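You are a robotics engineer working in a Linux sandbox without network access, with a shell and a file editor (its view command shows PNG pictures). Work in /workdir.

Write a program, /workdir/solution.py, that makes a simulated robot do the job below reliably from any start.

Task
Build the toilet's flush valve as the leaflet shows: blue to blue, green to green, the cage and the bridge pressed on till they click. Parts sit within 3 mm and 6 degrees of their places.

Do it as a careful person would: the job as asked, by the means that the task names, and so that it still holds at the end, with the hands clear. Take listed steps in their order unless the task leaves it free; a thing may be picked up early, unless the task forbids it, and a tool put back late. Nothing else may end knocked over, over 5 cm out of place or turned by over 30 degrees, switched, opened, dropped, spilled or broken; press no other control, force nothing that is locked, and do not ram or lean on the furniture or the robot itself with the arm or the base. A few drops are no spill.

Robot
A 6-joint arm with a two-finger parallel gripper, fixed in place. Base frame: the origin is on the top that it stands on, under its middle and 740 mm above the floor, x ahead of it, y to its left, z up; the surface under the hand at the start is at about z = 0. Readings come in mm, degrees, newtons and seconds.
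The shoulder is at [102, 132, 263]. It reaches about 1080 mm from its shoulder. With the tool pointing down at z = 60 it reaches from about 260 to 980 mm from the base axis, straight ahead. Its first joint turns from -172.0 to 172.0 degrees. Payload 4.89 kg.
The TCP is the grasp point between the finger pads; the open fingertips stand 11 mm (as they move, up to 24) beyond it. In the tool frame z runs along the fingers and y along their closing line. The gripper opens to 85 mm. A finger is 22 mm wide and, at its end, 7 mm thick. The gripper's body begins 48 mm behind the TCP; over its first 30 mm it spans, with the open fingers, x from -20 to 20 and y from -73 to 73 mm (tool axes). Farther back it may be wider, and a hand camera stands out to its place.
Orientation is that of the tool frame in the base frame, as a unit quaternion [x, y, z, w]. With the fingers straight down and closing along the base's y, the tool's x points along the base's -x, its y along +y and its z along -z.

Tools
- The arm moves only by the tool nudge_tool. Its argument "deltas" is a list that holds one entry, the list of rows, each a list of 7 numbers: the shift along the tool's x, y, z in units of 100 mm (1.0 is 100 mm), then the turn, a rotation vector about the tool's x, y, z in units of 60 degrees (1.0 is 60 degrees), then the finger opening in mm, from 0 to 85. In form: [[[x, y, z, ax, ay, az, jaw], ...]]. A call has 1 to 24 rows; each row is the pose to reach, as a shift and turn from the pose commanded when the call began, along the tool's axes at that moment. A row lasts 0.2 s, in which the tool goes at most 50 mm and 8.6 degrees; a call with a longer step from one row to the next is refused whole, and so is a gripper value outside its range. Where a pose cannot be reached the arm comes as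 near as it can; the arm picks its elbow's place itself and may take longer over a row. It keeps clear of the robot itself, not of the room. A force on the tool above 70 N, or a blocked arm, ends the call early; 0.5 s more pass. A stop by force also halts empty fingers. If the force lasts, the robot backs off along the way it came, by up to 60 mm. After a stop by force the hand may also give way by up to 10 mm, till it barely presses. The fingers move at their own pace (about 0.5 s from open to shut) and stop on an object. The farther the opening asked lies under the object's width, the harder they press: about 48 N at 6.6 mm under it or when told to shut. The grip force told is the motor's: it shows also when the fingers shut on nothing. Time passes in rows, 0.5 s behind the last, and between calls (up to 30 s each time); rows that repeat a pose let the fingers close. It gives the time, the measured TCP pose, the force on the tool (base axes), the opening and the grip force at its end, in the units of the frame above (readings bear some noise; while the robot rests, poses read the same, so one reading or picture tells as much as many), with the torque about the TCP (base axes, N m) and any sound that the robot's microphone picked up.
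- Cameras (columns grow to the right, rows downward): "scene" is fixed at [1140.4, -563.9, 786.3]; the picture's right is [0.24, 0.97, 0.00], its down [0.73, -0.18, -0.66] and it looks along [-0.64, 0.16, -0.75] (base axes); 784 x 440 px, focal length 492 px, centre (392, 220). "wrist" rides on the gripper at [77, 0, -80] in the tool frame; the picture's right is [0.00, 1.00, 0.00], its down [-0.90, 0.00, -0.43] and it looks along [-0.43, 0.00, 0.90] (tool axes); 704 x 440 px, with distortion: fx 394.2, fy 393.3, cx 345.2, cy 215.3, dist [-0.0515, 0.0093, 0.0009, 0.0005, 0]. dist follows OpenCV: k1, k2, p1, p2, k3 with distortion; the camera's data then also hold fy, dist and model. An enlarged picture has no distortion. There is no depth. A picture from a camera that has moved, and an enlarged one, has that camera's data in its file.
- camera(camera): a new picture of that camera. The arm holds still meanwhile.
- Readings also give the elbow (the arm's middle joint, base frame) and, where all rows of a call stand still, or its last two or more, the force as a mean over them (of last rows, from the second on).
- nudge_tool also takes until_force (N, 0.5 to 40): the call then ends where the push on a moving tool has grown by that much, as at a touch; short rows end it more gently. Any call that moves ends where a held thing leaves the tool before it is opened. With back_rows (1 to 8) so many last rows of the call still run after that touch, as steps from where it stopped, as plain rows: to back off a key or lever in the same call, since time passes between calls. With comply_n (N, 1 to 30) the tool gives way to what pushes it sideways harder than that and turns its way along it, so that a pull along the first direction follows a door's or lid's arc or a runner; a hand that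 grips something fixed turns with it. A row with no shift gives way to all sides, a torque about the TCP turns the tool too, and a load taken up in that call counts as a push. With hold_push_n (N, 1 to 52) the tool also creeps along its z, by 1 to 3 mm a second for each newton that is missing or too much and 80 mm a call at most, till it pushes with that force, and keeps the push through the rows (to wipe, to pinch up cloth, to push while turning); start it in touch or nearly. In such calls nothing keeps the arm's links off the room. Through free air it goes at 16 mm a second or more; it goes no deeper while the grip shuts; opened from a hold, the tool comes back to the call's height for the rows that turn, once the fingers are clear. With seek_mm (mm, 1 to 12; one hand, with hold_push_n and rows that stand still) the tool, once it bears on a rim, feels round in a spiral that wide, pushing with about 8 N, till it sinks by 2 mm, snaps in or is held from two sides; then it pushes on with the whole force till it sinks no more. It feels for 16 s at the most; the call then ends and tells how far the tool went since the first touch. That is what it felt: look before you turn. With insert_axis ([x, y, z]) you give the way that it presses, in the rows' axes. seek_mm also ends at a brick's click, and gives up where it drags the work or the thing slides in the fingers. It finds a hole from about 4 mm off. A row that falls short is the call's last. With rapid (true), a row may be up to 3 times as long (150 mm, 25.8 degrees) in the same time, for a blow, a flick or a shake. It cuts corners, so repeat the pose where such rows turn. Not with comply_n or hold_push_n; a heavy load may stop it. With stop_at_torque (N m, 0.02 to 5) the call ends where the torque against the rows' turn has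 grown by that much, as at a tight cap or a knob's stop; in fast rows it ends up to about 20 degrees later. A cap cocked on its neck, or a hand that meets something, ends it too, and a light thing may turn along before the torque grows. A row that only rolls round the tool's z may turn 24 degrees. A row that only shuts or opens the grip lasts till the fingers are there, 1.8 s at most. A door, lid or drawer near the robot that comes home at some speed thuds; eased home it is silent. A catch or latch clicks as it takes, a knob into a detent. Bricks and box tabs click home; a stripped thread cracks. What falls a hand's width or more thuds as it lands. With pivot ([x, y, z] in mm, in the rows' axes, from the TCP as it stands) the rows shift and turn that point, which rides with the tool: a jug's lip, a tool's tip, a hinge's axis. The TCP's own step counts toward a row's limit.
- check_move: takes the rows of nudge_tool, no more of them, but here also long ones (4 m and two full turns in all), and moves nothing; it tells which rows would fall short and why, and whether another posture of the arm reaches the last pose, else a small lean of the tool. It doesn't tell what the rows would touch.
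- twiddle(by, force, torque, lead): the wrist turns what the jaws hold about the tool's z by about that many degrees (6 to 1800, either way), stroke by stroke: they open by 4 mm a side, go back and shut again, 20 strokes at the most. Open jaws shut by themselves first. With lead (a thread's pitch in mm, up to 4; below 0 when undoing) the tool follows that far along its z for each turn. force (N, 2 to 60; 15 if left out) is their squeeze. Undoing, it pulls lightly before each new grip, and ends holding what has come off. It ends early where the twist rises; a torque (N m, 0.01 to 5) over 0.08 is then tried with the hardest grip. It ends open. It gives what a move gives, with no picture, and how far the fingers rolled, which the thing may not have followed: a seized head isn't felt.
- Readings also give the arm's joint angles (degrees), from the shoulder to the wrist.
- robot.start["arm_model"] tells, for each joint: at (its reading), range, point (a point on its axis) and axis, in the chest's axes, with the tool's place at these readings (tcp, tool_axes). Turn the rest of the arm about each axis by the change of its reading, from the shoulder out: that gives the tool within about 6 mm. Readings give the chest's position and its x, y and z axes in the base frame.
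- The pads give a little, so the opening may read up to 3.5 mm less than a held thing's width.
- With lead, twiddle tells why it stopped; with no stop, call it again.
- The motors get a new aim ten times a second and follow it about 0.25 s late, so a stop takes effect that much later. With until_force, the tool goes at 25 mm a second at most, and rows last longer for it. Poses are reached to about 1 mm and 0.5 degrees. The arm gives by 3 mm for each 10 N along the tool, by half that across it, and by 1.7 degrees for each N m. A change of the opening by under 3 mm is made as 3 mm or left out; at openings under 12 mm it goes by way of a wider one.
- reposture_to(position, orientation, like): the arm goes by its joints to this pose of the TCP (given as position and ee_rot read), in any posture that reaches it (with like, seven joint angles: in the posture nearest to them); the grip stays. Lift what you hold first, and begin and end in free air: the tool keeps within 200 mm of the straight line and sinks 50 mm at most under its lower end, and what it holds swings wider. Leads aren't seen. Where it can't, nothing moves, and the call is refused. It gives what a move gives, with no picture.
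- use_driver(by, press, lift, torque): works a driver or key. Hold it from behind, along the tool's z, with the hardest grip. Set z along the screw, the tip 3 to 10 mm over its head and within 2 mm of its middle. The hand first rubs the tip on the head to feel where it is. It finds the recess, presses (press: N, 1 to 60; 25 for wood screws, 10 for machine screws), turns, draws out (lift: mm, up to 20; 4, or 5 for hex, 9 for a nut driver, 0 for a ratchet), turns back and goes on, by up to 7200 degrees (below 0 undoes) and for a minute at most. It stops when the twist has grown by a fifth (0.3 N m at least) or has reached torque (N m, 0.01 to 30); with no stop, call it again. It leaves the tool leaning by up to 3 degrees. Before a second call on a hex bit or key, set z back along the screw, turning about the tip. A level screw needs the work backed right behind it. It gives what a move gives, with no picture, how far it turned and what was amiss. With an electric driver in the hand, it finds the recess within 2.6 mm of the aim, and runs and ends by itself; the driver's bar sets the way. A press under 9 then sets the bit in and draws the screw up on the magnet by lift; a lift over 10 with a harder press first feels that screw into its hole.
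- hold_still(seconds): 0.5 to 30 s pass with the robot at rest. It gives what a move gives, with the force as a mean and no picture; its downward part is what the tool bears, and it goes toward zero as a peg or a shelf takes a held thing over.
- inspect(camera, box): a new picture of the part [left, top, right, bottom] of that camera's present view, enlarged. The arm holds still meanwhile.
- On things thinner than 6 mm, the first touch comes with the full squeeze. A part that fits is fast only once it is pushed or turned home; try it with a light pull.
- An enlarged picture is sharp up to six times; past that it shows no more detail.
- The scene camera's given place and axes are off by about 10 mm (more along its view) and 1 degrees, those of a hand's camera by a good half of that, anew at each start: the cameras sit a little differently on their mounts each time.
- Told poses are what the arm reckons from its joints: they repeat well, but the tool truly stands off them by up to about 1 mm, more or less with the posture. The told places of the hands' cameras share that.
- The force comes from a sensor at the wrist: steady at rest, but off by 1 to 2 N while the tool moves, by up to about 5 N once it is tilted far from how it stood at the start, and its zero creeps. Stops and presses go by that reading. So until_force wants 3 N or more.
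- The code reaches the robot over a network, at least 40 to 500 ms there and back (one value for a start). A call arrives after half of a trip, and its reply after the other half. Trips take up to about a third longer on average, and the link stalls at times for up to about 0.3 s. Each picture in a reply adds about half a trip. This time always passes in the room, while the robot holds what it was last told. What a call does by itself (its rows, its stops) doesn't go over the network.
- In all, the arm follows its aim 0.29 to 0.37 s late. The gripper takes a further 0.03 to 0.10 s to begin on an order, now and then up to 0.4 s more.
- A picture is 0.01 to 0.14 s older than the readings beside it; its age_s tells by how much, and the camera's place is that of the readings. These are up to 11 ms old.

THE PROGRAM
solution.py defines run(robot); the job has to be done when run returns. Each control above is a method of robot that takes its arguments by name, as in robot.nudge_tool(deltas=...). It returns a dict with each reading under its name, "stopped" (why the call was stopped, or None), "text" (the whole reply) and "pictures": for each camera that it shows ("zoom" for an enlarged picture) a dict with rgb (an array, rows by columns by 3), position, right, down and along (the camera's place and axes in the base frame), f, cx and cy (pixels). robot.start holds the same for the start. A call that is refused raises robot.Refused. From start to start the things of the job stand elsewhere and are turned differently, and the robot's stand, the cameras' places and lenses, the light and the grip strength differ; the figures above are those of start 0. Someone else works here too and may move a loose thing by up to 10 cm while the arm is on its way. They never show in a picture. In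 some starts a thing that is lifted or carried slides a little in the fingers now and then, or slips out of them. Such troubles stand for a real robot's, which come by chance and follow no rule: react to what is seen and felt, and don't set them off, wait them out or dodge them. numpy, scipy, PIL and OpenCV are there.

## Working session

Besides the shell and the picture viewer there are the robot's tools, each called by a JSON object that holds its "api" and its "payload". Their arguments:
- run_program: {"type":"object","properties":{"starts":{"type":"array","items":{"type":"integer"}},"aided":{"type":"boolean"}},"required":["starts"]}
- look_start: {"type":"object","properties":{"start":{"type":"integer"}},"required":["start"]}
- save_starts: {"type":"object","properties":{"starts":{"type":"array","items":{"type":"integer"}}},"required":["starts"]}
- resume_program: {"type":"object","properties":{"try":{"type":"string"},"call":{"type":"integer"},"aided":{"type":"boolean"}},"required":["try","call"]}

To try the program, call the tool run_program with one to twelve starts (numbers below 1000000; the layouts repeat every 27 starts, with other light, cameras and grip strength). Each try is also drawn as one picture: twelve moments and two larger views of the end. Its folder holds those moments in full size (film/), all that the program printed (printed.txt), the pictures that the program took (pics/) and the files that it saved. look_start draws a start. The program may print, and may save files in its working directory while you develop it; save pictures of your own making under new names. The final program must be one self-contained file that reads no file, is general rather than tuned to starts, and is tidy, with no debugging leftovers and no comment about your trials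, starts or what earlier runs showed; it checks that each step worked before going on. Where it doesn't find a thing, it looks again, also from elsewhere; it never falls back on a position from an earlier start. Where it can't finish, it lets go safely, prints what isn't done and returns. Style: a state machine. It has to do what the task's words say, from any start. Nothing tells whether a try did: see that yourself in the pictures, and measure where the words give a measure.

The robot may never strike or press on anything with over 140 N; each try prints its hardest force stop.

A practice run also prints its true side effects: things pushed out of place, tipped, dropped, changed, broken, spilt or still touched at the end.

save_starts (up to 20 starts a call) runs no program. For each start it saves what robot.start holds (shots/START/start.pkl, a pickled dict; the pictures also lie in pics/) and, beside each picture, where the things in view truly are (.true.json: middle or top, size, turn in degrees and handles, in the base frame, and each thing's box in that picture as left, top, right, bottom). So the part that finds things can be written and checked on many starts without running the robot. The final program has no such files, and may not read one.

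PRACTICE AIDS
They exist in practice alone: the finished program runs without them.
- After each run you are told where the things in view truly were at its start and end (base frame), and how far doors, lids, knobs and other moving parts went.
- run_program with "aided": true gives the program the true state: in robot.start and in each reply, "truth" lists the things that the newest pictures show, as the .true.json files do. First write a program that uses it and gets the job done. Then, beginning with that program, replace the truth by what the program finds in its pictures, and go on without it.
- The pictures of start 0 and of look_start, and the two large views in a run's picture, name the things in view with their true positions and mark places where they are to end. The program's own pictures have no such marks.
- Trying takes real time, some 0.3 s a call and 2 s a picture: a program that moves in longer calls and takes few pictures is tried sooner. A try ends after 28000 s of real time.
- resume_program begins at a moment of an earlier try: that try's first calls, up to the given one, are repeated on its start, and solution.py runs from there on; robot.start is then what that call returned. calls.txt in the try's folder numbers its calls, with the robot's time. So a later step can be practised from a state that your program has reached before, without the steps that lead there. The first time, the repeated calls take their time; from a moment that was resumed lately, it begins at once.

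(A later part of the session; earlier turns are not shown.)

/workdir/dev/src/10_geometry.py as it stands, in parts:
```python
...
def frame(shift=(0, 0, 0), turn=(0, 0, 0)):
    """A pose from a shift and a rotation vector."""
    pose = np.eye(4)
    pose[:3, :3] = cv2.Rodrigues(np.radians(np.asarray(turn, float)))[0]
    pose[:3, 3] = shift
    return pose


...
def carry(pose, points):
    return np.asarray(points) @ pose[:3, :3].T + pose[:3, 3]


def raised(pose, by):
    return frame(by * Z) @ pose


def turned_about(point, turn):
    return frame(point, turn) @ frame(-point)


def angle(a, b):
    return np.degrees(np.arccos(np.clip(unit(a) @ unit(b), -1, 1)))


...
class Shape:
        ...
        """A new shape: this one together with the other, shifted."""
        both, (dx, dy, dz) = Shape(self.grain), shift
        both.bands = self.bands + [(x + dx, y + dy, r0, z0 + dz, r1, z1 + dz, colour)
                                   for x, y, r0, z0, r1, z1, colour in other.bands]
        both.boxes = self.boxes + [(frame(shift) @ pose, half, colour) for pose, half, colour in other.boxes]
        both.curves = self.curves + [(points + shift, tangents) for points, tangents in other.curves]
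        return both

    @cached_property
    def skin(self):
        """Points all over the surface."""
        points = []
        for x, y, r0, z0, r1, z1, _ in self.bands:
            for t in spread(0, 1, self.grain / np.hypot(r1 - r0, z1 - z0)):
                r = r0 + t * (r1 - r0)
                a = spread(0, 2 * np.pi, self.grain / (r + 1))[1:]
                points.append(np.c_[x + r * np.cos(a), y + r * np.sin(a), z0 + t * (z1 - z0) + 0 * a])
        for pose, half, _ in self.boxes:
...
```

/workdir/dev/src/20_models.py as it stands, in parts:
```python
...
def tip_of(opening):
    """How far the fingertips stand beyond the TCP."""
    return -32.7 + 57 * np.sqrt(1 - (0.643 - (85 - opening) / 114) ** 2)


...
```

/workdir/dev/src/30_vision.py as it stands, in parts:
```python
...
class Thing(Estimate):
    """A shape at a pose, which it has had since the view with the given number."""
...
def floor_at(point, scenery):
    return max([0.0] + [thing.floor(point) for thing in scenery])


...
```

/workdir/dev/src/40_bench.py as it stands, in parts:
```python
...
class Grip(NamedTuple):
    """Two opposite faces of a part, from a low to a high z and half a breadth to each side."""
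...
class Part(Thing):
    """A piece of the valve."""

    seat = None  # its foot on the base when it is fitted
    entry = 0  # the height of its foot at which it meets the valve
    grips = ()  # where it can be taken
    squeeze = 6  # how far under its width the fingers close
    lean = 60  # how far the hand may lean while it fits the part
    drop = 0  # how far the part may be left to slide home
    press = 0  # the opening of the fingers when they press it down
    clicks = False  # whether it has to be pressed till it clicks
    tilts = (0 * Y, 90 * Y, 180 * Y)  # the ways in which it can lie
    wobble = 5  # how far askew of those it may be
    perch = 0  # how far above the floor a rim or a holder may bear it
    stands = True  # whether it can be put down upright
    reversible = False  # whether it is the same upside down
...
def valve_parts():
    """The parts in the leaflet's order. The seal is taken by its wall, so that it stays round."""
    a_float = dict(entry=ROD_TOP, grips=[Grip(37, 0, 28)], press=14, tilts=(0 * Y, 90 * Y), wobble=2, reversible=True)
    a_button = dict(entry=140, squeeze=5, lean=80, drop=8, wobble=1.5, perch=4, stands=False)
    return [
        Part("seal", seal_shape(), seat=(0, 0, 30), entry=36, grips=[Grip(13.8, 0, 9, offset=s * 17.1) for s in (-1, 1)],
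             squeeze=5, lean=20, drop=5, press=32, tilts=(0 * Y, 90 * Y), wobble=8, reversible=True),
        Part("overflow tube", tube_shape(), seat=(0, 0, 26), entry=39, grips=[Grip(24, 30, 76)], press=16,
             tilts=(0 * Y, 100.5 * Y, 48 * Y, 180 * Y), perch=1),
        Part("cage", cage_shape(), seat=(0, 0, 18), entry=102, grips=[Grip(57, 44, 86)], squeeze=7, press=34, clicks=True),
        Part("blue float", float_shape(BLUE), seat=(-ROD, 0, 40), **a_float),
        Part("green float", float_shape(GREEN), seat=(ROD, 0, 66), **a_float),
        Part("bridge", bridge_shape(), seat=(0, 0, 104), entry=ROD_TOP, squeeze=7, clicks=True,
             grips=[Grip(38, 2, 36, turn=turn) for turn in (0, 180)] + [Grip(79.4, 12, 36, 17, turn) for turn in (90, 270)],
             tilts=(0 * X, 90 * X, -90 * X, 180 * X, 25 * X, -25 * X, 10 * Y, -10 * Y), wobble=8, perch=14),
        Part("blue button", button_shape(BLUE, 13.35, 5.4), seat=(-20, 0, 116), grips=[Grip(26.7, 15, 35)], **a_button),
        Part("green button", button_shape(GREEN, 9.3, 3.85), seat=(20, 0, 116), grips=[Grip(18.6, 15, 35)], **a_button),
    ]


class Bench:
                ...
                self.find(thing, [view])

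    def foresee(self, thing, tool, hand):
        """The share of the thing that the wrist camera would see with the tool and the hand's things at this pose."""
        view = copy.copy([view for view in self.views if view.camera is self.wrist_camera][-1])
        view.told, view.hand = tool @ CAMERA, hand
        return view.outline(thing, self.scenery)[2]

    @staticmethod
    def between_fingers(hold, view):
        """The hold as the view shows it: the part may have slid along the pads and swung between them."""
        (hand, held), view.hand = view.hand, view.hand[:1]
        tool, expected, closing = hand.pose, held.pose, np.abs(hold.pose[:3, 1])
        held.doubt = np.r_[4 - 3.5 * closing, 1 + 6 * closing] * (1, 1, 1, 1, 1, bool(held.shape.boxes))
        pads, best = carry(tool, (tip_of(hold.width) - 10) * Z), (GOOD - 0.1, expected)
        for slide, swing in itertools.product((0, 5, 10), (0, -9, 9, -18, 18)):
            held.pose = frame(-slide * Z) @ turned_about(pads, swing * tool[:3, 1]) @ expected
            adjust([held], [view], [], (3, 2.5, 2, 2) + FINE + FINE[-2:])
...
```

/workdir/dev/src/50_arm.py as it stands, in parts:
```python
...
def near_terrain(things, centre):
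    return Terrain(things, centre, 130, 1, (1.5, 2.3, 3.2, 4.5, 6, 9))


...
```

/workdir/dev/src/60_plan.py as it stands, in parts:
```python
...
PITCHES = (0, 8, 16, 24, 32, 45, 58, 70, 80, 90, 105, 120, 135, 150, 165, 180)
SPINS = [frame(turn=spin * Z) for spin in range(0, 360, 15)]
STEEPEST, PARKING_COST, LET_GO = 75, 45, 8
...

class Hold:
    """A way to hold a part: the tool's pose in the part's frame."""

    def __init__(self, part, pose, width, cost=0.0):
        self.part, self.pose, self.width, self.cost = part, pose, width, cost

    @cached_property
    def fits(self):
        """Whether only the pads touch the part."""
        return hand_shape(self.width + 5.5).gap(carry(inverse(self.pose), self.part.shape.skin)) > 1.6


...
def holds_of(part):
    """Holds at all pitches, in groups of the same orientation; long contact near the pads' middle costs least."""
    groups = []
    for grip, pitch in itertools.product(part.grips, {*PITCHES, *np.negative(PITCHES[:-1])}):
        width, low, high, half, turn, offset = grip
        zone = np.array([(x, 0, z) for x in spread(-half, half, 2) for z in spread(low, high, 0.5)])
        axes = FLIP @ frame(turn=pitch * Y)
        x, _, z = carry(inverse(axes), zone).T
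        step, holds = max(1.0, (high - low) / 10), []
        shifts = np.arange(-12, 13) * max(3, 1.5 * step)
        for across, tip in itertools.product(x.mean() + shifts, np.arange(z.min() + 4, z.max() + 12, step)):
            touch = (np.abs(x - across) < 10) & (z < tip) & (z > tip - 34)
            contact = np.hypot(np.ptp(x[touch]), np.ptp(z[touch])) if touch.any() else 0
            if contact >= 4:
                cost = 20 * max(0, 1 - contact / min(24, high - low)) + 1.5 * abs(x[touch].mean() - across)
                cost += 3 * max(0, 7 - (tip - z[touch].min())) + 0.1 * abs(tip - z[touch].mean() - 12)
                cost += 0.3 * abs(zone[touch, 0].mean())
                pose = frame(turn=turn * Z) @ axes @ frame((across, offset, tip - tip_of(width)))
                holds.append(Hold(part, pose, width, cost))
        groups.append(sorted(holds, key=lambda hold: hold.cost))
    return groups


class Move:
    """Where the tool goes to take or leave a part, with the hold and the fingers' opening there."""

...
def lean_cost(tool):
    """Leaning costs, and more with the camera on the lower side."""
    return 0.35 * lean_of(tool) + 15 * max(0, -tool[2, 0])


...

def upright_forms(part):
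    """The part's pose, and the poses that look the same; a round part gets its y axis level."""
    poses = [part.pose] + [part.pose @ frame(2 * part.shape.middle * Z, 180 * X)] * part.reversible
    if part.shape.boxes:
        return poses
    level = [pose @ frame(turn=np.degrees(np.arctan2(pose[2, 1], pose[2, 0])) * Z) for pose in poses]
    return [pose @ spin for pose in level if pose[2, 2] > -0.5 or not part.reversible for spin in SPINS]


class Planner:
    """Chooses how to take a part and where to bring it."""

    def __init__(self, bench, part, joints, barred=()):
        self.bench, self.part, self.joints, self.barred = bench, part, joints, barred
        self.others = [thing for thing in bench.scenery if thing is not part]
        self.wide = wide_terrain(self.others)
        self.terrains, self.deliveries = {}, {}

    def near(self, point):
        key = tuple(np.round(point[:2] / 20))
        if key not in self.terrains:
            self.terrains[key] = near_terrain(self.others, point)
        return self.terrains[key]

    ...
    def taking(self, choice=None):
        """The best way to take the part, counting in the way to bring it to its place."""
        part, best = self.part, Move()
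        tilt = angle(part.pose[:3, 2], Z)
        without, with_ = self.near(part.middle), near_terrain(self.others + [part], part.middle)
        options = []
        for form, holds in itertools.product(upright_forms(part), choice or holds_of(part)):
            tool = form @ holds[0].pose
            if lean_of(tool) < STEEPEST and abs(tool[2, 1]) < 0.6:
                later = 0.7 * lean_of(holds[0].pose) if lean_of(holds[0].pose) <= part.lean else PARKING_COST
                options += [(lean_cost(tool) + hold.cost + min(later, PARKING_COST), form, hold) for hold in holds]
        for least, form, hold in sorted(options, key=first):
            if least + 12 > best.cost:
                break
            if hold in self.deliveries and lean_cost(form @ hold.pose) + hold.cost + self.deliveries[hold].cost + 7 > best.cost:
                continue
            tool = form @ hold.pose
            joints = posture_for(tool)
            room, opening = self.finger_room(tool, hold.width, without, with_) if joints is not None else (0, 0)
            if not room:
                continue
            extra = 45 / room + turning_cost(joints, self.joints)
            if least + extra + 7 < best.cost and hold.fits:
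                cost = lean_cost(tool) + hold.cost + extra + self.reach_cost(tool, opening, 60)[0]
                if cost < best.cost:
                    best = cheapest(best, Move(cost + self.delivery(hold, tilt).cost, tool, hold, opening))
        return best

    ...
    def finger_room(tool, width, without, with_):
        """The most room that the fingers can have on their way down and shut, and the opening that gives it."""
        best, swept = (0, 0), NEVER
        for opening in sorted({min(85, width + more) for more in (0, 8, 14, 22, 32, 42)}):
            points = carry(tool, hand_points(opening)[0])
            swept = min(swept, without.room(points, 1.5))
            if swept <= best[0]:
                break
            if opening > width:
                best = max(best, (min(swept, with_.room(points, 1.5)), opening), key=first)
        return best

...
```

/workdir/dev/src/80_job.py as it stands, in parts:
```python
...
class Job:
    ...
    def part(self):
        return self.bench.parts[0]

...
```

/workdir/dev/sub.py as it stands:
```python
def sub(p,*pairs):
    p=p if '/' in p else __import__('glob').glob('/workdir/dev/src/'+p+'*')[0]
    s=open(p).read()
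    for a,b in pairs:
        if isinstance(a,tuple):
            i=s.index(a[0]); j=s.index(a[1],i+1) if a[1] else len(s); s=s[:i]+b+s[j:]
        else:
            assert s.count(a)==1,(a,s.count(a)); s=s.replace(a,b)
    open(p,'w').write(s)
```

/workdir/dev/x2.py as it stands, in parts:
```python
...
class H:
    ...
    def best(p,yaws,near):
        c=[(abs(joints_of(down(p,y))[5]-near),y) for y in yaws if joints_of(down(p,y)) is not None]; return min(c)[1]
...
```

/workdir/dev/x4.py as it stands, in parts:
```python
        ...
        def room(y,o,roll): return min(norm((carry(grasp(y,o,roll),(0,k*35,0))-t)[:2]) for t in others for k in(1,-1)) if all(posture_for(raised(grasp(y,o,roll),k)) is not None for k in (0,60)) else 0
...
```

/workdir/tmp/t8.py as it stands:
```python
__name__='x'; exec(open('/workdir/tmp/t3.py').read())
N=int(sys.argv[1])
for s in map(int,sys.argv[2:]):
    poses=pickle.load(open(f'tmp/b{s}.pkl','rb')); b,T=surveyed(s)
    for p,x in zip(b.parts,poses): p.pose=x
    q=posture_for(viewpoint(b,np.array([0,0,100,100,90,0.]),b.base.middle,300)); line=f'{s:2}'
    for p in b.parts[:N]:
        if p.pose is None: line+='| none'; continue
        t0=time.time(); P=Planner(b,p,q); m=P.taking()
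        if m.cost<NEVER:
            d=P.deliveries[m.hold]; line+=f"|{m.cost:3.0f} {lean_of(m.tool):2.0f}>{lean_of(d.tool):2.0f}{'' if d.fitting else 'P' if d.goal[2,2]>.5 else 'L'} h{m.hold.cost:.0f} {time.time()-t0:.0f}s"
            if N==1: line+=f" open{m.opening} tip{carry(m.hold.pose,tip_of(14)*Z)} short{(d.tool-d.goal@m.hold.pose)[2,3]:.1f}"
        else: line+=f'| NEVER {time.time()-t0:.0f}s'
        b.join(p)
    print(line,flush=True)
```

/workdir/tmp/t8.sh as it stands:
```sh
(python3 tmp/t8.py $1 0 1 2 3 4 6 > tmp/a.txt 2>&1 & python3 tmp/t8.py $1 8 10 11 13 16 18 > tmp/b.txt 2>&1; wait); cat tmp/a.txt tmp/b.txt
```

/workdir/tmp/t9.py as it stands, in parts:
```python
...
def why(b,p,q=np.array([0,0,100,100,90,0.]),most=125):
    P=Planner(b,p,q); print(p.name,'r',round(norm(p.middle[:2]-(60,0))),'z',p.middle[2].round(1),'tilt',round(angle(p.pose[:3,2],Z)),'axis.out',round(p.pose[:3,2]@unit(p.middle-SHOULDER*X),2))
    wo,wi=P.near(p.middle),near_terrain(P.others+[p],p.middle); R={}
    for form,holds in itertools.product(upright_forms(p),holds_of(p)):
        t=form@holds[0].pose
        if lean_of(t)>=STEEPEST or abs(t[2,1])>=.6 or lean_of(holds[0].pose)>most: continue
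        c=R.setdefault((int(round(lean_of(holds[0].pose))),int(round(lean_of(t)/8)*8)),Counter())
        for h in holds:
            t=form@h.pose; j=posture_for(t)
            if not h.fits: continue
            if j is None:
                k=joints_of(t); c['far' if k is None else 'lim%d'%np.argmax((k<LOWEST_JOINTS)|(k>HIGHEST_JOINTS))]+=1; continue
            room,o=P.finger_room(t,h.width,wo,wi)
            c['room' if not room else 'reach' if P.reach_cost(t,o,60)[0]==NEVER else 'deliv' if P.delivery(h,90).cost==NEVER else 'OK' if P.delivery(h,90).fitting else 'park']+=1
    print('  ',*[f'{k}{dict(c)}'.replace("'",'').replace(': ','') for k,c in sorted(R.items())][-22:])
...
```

```bash
cd /workdir; cat > tmp/e.py <<'E'
exec(open('/workdir/dev/sub.py').read())
sub('40',("Grip(13.8, 0, 9, offset=s * 17.1)","Grip(13.2, 0, 9, offset=s * 17.1)"),
 ("squeeze=5, lean=20, drop=5, press=32,","squeeze=5, headroom=0.2, lean=10, drop=4, press=32,"),
 ('''    lean = 60  #''','''    headroom = 1.5  # how near the fingertips may come to what it lies on
    lean = 60  #'''))
sub('60',(('''class Hold:''','''    @cached_property
    def fits'''),'''class Hold:
    """A way to hold a part: the tool's pose in the part's frame, and that from which the fingers close on it."""

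    def __init__(self, part, pose, width, cost=0.0, rock=np.eye(4)):
        self.part, self.pose, self.width, self.cost, self.closing = part, pose, width, cost, pose @ rock

'''),
 ("np.arange(z.min() + 4, z.max() + 12, step)","np.arange(z.min() + 3.5, z.max() + 12, step)"),
 ("if contact >= 4:","if contact >= 2.9:"),
 ('''        groups.append(sorted(holds, key=lambda hold: hold.cost))
''','''        groups.append(sorted(holds, key=lambda hold: hold.cost))
        for rock in ROCKS if offset and not pitch else ():
            side = np.sign(offset)
            turn = turned_about(tip_of(width) * Z - side * width / 2 * Y, side * rock * X)
            groups.append([Hold(part, hold.pose, width, hold.cost + rock, turn) for hold in groups[-1][:0] + holds])
'''.replace("groups[-1][:0] + holds","holds")),
 ('''SPINS = [''','''ROCKS = (6, 12)  # a ring that is taken by its wall this far askew rights itself between the fingers
SPINS = ['''),
 (('''def upright_forms(part):''','''class Planner:'''),'''def squared(part, scenery):
    """The part's pose, set exactly level and on the floor if it nearly stands so."""
    up = part.pose[:3, 2] * np.sign(part.pose[2, 2])
    if not part.resting or part.shape.boxes or angle(up, Z) > 3.5:
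        return part.pose
    pose = turned_about(part.middle, np.degrees(np.cross(up, Z))) @ part.pose
    above = carry(pose, part.shape.skin)[:, 2].min() - floor_at(part.middle, scenery)
    return raised(pose, -above) if abs(above) < 1.5 else pose


def forms_of(part, pose):
    """The part's pose, and the poses that look the same; a round part gets its y axis level."""
    poses = [pose] + [pose @ frame(2 * part.shape.middle * Z, 180 * X)] * part.reversible
    if part.shape.boxes:
        return poses
    level = [pose @ frame(turn=np.degrees(np.arctan2(pose[2, 1], pose[2, 0])) * Z) for pose in poses]
    return [pose @ spin for pose in level if pose[2, 2] > -0.5 or not part.reversible for spin in SPINS]


'''),
 ('''        without, with_ = self.near(part.middle), near_terrain(self.others + [part], part.middle)
''','''        pose = squared(part, self.others)
        without, with_ = self.near(part.middle), near_terrain(self.others + [Thing(part.shape, pose)], part.middle)
'''),
 ("itertools.product(upright_forms(part), choice","itertools.product(forms_of(part, pose), choice"),
 ("            tool = form @ holds[0].pose\n","            tool = form @ holds[0].closing\n"),
 ('''            if hold in self.deliveries and lean_cost(form @ hold.pose) + hold.cost + self.deliveries[hold].cost + 7 > best.cost:
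                continue
            tool = form @ hold.pose
''','''            tool = form @ hold.closing
            if not hold.fits or lean_cost(tool) + hold.cost + self.deliveries.get(hold, Move(0)).cost + 7 > best.cost:
                continue
'''),
 ("if least + extra + 7 < best.cost and hold.fits:","if least + extra + 7 < best.cost:"),
 ('''    @staticmethod
    def finger_room(tool, width, without, with_):''','''    def finger_room(self, tool, width, without, with_):'''),
 ("without.room(points, 1.5)","without.room(points, self.part.headroom)"),
 ("with_.room(points, 1.5)","with_.room(points, self.part.headroom)"))
E
python3 tmp/e.py; sed -i 's/upright_forms(p)/forms_of(p,squared(p,P.others))/; s/form@holds\[0\].pose/form@holds[0].closing/; s/t=form@h.pose/t=form@h.closing/' tmp/t9.py; sh tmp/t8.sh 1
```

```text
 0| 56  6> 0 h20 3s open55.2 tip[  0.   -17.1    3.51] short3.0
 1| 46  0> 0 h25 3s open55.2 tip[ -0.   -17.1    5.51] short1.0
 2| 57  0> 0 h25 3s open55.2 tip[-0.   17.1   5.51] short1.0
 3| 51  0> 0 h25 3s open55.2 tip[ -0.   -17.1    5.51] short1.0
 4|102 12> 0 h37 5s open27.2 tip[ -0.   -17.1    5.51] short1.0
 6| 51  0> 0 h25 3s open55.2 tip[-0.   17.1   5.51] short1.0
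 8| 49  0> 0 h25 3s open55.2 tip[-0.   17.1   5.51] short1.0
10| 72  6> 0 h20 3s open55.2 tip[ 0.   17.1   3.51] short3.0
11| 56  0> 0 h25 3s open55.2 tip[ -0.   -17.1    5.51] short1.0
13|115 32>32P h20 7s open27.2 tip[-5.98 17.1   6.26] short0.0
16| 55  0> 0 h25 3s open55.2 tip[-0.   17.1   5.51] short1.0
18| 59  0> 0 h25 3s open55.2 tip[-0.   17.1   5.51] short1.0
```

```bash
cd /workdir; wc -l dev/src/*.py; cat dev/build.sh
```

```text
  196 dev/src/10_geometry.py
  111 dev/src/20_models.py
  316 dev/src/30_vision.py
  281 dev/src/40_bench.py
  111 dev/src/50_arm.py
  314 dev/src/60_plan.py
   68 dev/src/70_hand.py
  355 dev/src/80_job.py
 1752 total
#!/bin/sh
# dev/build.sh [final]
cd /workdir; python3 - "$1" <<'P'
import glob,sys
s='\n\n'.join(open(f).read().strip('\n')+'\n' for f in sorted(glob.glob('dev/src/*.py')))
if sys.argv[1]!='final': s+=open('dev/tail.py').read()
open('solution.py','w').write(s); compile(s,'s','exec'); print(len(s.splitlines()),'lines')
P
```

```bash
cd /workdir; cat dev/src/10_geometry.py dev/src/20_models.py
```

```text
import copy
import itertools
from collections import Counter
from functools import cache, cached_property
from typing import NamedTuple

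import cv2
import numpy as np
from scipy.spatial.transform import Rotation

X, Y, Z = np.eye(3)
TABLE, TAN, RED, BLUE, GREEN, GREY, ANY = range(7)
LIKENESS = np.eye(7)  # rows: a surface's colour, columns: how it shows; shaded blue and green look dull
LIKENESS[BLUE, GREY] = LIKENESS[GREEN, TABLE] = 0.4


# ---------------------------------------------------------------- geometry

def norm(v):
    return np.linalg.norm(v, axis=-1)


def unit(v):
    v = np.asarray(v, float)
    return v / (norm(v)[..., None] + 1e-12)


def frame(shift=(0, 0, 0), turn=(0, 0, 0)):
    """A pose from a shift and a rotation vector."""
    pose = np.eye(4)
    pose[:3, :3] = cv2.Rodrigues(np.radians(np.asarray(turn, float)))[0]
    pose[:3, 3] = shift
    return pose


def turn_of(pose):
    return Rotation.from_matrix(pose[:3, :3]).as_rotvec(degrees=True)


def inverse(pose):
    back = np.eye(4)
    back[:3, :3] = pose[:3, :3].T
    back[:3, 3] = -pose[:3, 3] @ pose[:3, :3]
    return back


def carry(pose, points):
    return np.asarray(points) @ pose[:3, :3].T + pose[:3, 3]


def raised(pose, by):
    return frame(by * Z) @ pose


def turned_about(point, turn):
    return frame(point, turn) @ frame(-point)


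def angle(a, b):
    return np.degrees(np.arccos(np.clip(unit(a) @ unit(b), -1, 1)))


def spread(low, high, step):
    """Evenly spaced values from low to high, no more than a step apart."""
    return np.linspace(low, high, int(np.ceil(abs(high - low) / step)) + 1)


class Shape:
    """A body of turned pieces and boxes, with the edges that a camera can see on it."""

    def __init__(self, grain=4.0):
        self.grain = grain
        self.bands, self.drums, self.boxes, self.curves = [], [], [], []

    def ring(self, r, z, x=0.0, y=0.0):
        a = np.linspace(0, 2 * np.pi, int(np.clip(2.5 * r, 12, 48)), endpoint=False)
        c, s = np.cos(a), np.sin(a)
        self.curves.append((np.c_[x + r * c, y + r * s, z + 0 * a], np.c_[-s, c, 0 * a]))
        return self

    def line(self, *corners):
        for a, b in zip(np.array(corners, float), np.array(corners[1:], float)):
            n = int(np.clip(norm(b - a) / 3, 2, 24))
            self.curves.append((a + (np.arange(n)[:, None] + 0.5) / n * (b - a), np.tile(unit(b - a), (n, 1))))
        return self

    def turned(self, colour, profile, x=0.0, y=0.0):
        """A piece turned about an axis along z; the profile lists (radius, z)."""
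        self.bands += [(x, y, *a, *b, colour) for a, b in zip(profile, profile[1:])]
        radii, heights = np.array(profile).T
        self.drums.append((x, y, radii.max(), heights.min(), heights.max()))
        for r, z in dict.fromkeys(profile):
            if r > 0:
                self.ring(r, z, x, y)
        return self

    def box(self, colour, low, high, pose=np.eye(4), edged=True):
        low, high = np.minimum(low, high), np.maximum(low, high)
        self.boxes.append((pose @ frame((low + high) / 2), (high - low) / 2, colour))
        for axis, pick in itertools.product(range(3 * edged), itertools.product((0, 1), repeat=2)):
            self.line(*(carry(pose, np.where(np.insert(pick, axis, end), high, low)) for end in (0, 1)))
        return self

    def joined(self, other, shift):
        """A new shape: this one together with the other, shifted."""
        both, (dx, dy, dz) = Shape(self.grain), shift
        both.bands = self.bands + [(x + dx, y + dy, r0, z0 + dz, r1, z1 + dz, colour)
                                   for x, y, r0, z0, r1, z1, colour in other.bands]
        both.boxes = self.boxes + [(frame(shift) @ pose, half, colour) for pose, half, colour in other.boxes]
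        both.curves = self.curves + [(points + shift, tangents) for points, tangents in other.curves]
        return both

    @cached_property
    def skin(self):
        """Points all over the surface."""
        points = []
        for x, y, r0, z0, r1, z1, _ in self.bands:
            for t in spread(0, 1, self.grain / np.hypot(r1 - r0, z1 - z0)):
                r = r0 + t * (r1 - r0)
                a = spread(0, 2 * np.pi, self.grain / (r + 1))[1:]
                points.append(np.c_[x + r * np.cos(a), y + r * np.sin(a), z0 + t * (z1 - z0) + 0 * a])
        for pose, half, _ in self.boxes:
            grid = np.stack(np.meshgrid(*(spread(-h, h, self.grain) for h in half)), -1).reshape(-1, 3)
            points.append(carry(pose, grid[np.isclose(np.abs(grid), half).any(1)]))
        return np.vstack(points)

    @cached_property
    def middle(self):
        return (self.skin.min(0) + self.skin.max(0)) / 2

    @cached_property
    def radius(self):
        return norm(self.skin - self.middle).max()

    @cached_property
    def colours(self):
        return sorted({piece[-1] for piece in self.bands + self.boxes} - {ANY})

    def gap(self, points):
        """The least distance from the body to these points, below zero if one lies inside."""
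        excess = [np.c_[np.hypot(points[:, 0] - x, points[:, 1] - y) - r,
                        np.maximum(z0 - points[:, 2], points[:, 2] - z1)] for x, y, r, z0, z1 in self.drums]
        excess += [np.abs((points - pose[:3, 3]) @ pose[:3, :3]) - half for pose, half, _ in self.boxes]
        return min((norm(np.maximum(e, 0)) + np.minimum(e.max(1), 0)).min(initial=np.inf) for e in excess)

    def outline(self, eye):
        """Points and directions along all edges, with the flanks of cylinders as seen from the eye."""
        curves = list(self.curves)
        for x, y, r0, z0, r1, z1, _ in self.bands:
            if r0 == r1:
                n = int(np.clip(abs(z1 - z0) / 2.5, 1, 20))
                z = z0 + (np.arange(n) + 0.5) / n * (z1 - z0)
                toward = np.arctan2(eye[1] - y, eye[0] - x)
                half = np.arccos(r0 / max(r0, np.hypot(eye[0] - x, eye[1] - y)))
                for a in (toward - half, toward + half):
                    curves.append((np.c_[x + r0 * np.cos(a) + 0 * z, y + r0 * np.sin(a) + 0 * z, z], np.tile(Z, (n, 1))))
        return [np.vstack(column) for column in zip(*curves)]

    def cast(self, eye, rays):
        """How far each ray goes until it meets the body, and the colour there (-1 for a miss)."""
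        depths, colours = np.full(len(rays), np.inf), np.full(len(rays), -1)
        reach = self.middle - eye
        near = np.flatnonzero(reach @ reach - (rays @ reach) ** 2 < (self.radius + 1) ** 2)
        if not len(near):
            return depths, colours
        rays, depth, seen = rays[near] + 1e-9, depths[near], colours[near]

        def keep(t, hit, colour):
            hit &= (t > 0) & (t < depth)
            depth[hit], seen[hit] = t[hit], colour

        dx, dy, dz = rays.T
        for x, y, r0, z0, r1, z1, colour in self.bands:
            ex, ey, ez = eye - (x, y, z0)
            if z0 == z1:
                t = -ez / dz
                r = np.hypot(ex + t * dx, ey + t * dy)
                keep(t, (r - r0) * (r - r1) <= 0, colour)
                continue
            k = (r1 - r0) / (z1 - z0)
            a = dx * dx + dy * dy - (k * dz) ** 2
            b = ex * dx + ey * dy - (r0 + k * ez) * k * dz
            root = b * b - a * (ex * ex + ey * ey - (r0 + k * ez) ** 2)
            for sign in (-1, 1):
                t = (sign * np.sqrt(np.abs(root)) - b) / a
                z = ez + t * dz
                keep(t, (root > 0) & (z * (z - z1 + z0) <= 0), colour)
        for pose, half, colour in self.boxes:
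            way = pose[:3, :3].T @ rays.T
            centre, span = ((pose[:3, 3] - eye) @ pose[:3, :3])[:, None] / way, half[:, None] / np.abs(way)
            t = (centre - span).max(0)
            keep(t, t <= (centre + span).min(0), colour)
        depths[near], colours[near] = depth, seen
        return depths, colours


# ---------------------------------------------------------------- what things look like

ROD, ROD_TOP, TRAY_FLOOR = 58.0, 126.0, 4.0
PLATE, TRAY = np.array([85, 55, 10.5]), np.array([114.0, 134.0])
FLIP = frame(turn=180 * Y)
CAMERA = frame((76.87, 0, -79.8), -25.45 * Y) @ frame(turn=90 * Z)
BOARD = frame((0, -96.5, 3), 62 * X)
PRINTED_SEAL = carry(BOARD, (3, 233, 0))


def base_shape():
    shape = Shape().box(GREY, PLATE * (-1, -1, 0), PLATE).box(GREY, (-70, -8.75, 10.5), (70, 8.75, 17))
    shape.turned(GREY, [(32, 10.5), (32, 17.7), (24.4, 17.7)])
    shape.turned(GREY, [(24.4, 17.7), (24.4, 28.7), (23.4, 29.7), (14.5, 29.7)])
    shape.turned(GREY, [(14.5, 29.7), (14.5, 35), (13.5, 36), (11.3, 36), (10.3, 35), (10.3, 12)])
    for side, colour, top in ((-1, BLUE, 40), (1, GREEN, 66)):
        shape.turned(GREY, [(4, 17), (4, 124), (2.8, ROD_TOP), (0, ROD_TOP)], side * ROD)
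        shape.turned(colour, [(4, top - 6), (8.5, top - 6), (8.5, top), (4, top)], side * ROD)
        shape.box(colour, (side * 38, -47, 10.5), (side * 78, -33, 10.6))
    return shape


def seal_shape():
    return Shape().turned(RED, [(15, 0), (24, 0), (24, 9), (15, 9), (15, 0)])


def tube_shape():
    shape = Shape().turned(GREY, [(0, 0), (9, 0), (9, 13)])
    shape.turned(GREY, [(9, 13), (23, 13), (23, 17), (12, 17)])
    return shape.turned(GREY, [(12, 17), (12, 75), (11, 76), (9.3, 76), (9.3, 17), (0, 17)])


def cage_shape():
    shape = Shape().turned(GREY, [(25.5, 12), (25.5, 0), (28.5, 0), (28.5, 12)]).turned(ANY, [(28.5, 12), (28.5, 42)])
    return shape.turned(GREY, [(28.5, 42), (28.5, 86), (12.7, 86), (12.7, 82), (25.5, 82), (25.5, 42)])


def float_shape(colour):
    return Shape().turned(colour, [(6.5, 0), (19, 0), (19, 28), (6.5, 28), (4.5, 26), (4.5, 2), (6.5, 0)])


def bridge_shape():
    shape = Shape().box(GREY, (-65.6, -19, 0), (65.6, 19, 10))
    shape.box(GREY, (-39.7, -19, 10), (39.7, 19, 36))
    shape.box(ANY, (-39.71, -19.01, 25.5), (39.71, 19.01, 36.01), edged=False)
    for side, colour, bore in ((-1, BLUE, 14.15), (1, GREEN, 10.1)):
        shape.box(colour, (side * 65.6, -19, 0), (side * 72, 19, 10))
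        shape.ring(4.45, 10, side * ROD).ring(4.45, 0, side * ROD).ring(bore, 36, side * 20)
    return shape


def button_shape(colour, r, dot):
    shape = Shape(3).turned(colour, [(0, 0), (2.5, 0), (2.5, 14.5)])
    shape.turned(colour, [(2.5, 14.5), (r, 14.5), (r, 25.8)])
    shape.turned(ANY, [(r, 25.8), (r, 34.5)]).turned(GREY, [(r, 34.5), (dot, 35)])
    return shape.turned(colour, [(dot, 35), (0, 35)])


def tip_of(opening):
    """How far the fingertips stand beyond the TCP."""
    return -32.7 + 57 * np.sqrt(1 - (0.643 - (85 - opening) / 114) ** 2)


@cache
def hand_shape(opening):
    """The gripper and its camera, in the tool's frame."""
    tip, pad = tip_of(opening), opening / 2
    shape = Shape().turned(ANY, [(0, -82), (41, -82), (41, -200), (0, -200)])
    shape.box(ANY, (-21, -40, -90), (21, 40, -58)).box(ANY, (-56, -18, -116), (-30, 18, -70))
    shape.box(ANY, (30, -7, -120), (70, 7, -90)).box(ANY, (59, -15, -112), (99, 15, -75))
    for side in (-1, 1):
        shape.box(ANY, (-11, side * pad, tip - 38), (11, side * (pad + 7.5), tip))
        shape.box(ANY, (-13.5, side * (pad + 5), tip - 50), (13.5, side * (pad + 15), tip - 18))
        shape.box(ANY, (-14, side * (pad + 5), tip - 58), (14, side * (pad + 22), tip - 37))
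        shape.box(ANY, (-14, side * (pad + 5), -92), (14, side * max(pad + 31, 61), tip - 44))
        lean = np.degrees(np.arcsin((pad - 5.5) / 57.5))
        shape.box(ANY, (-19.5, -5, 0), (19.5, 5, 62), frame((0, side * 13.2, -77.5), -side * lean * X))
    return shape


def tray_shape():
    shape = Shape()
    for turn, (a, b) in itertools.product((0, 180), (TRAY, TRAY[::-1])):
        pose = frame(turn=(turn + 90 * (a > b)) * Z)
        shape.box(TAN, (a - 3.6, -b, TRAY_FLOOR), (a - 0.4, b, 14), pose, edged=False)
        for x, z in ((a - 3.6, 14), (a - 0.4, 14), (a - 0.4, 0)):
            shape.line(*carry(pose, [(x, 12 - b, z), (x, b - 12, z)]))
    return shape.box(TAN, (*-TRAY, 0), (*TRAY, TRAY_FLOOR), edged=False)


def with_body_holders(shape):
    shape.turned(TAN, [(24, 4), (24, 18), (10.8, 18), (10.8, 4)], -45, 69.5)
    return shape.turned(TAN, [(13.5, 4), (13.5, 9), (0, 9)], 45, -50)


def with_top_holders(shape):
    shape.box(TAN, (-4.4, -21.5, 4), (80.2, 12.3, 21)).ring(3, 21, 15.4, -4.6).ring(3, 21, 60.4, -4.6)
    return shape.box(TAN, (35.2, 55.3, 4), (44.7, 114.7, 13)).box(TAN, (-35.2, 55.3, 4), (-44.7, 114.7, 13))


def leaflet_shape():
    shape = Shape().box(ANY, (-210, 0, -3), (210, 297, 0), BOARD).box(GREY, (-210, -92, 0), (210, 96.5, 3))
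    return shape.line(*carry(BOARD, [(81, 13, 0), (188, 13, 0), (188, 82, 0), (81, 82, 0), (81, 13, 0)]))


def stand_shape():
    """The robot's own pedestal and mast."""
    shape = Shape().box(ANY, (-112, -217, 55), (152, 142, 102)).turned(ANY, [(100, 0), (100, 55)])
    return shape.turned(ANY, [(30, 100), (30, 500)], -75, -165)
```

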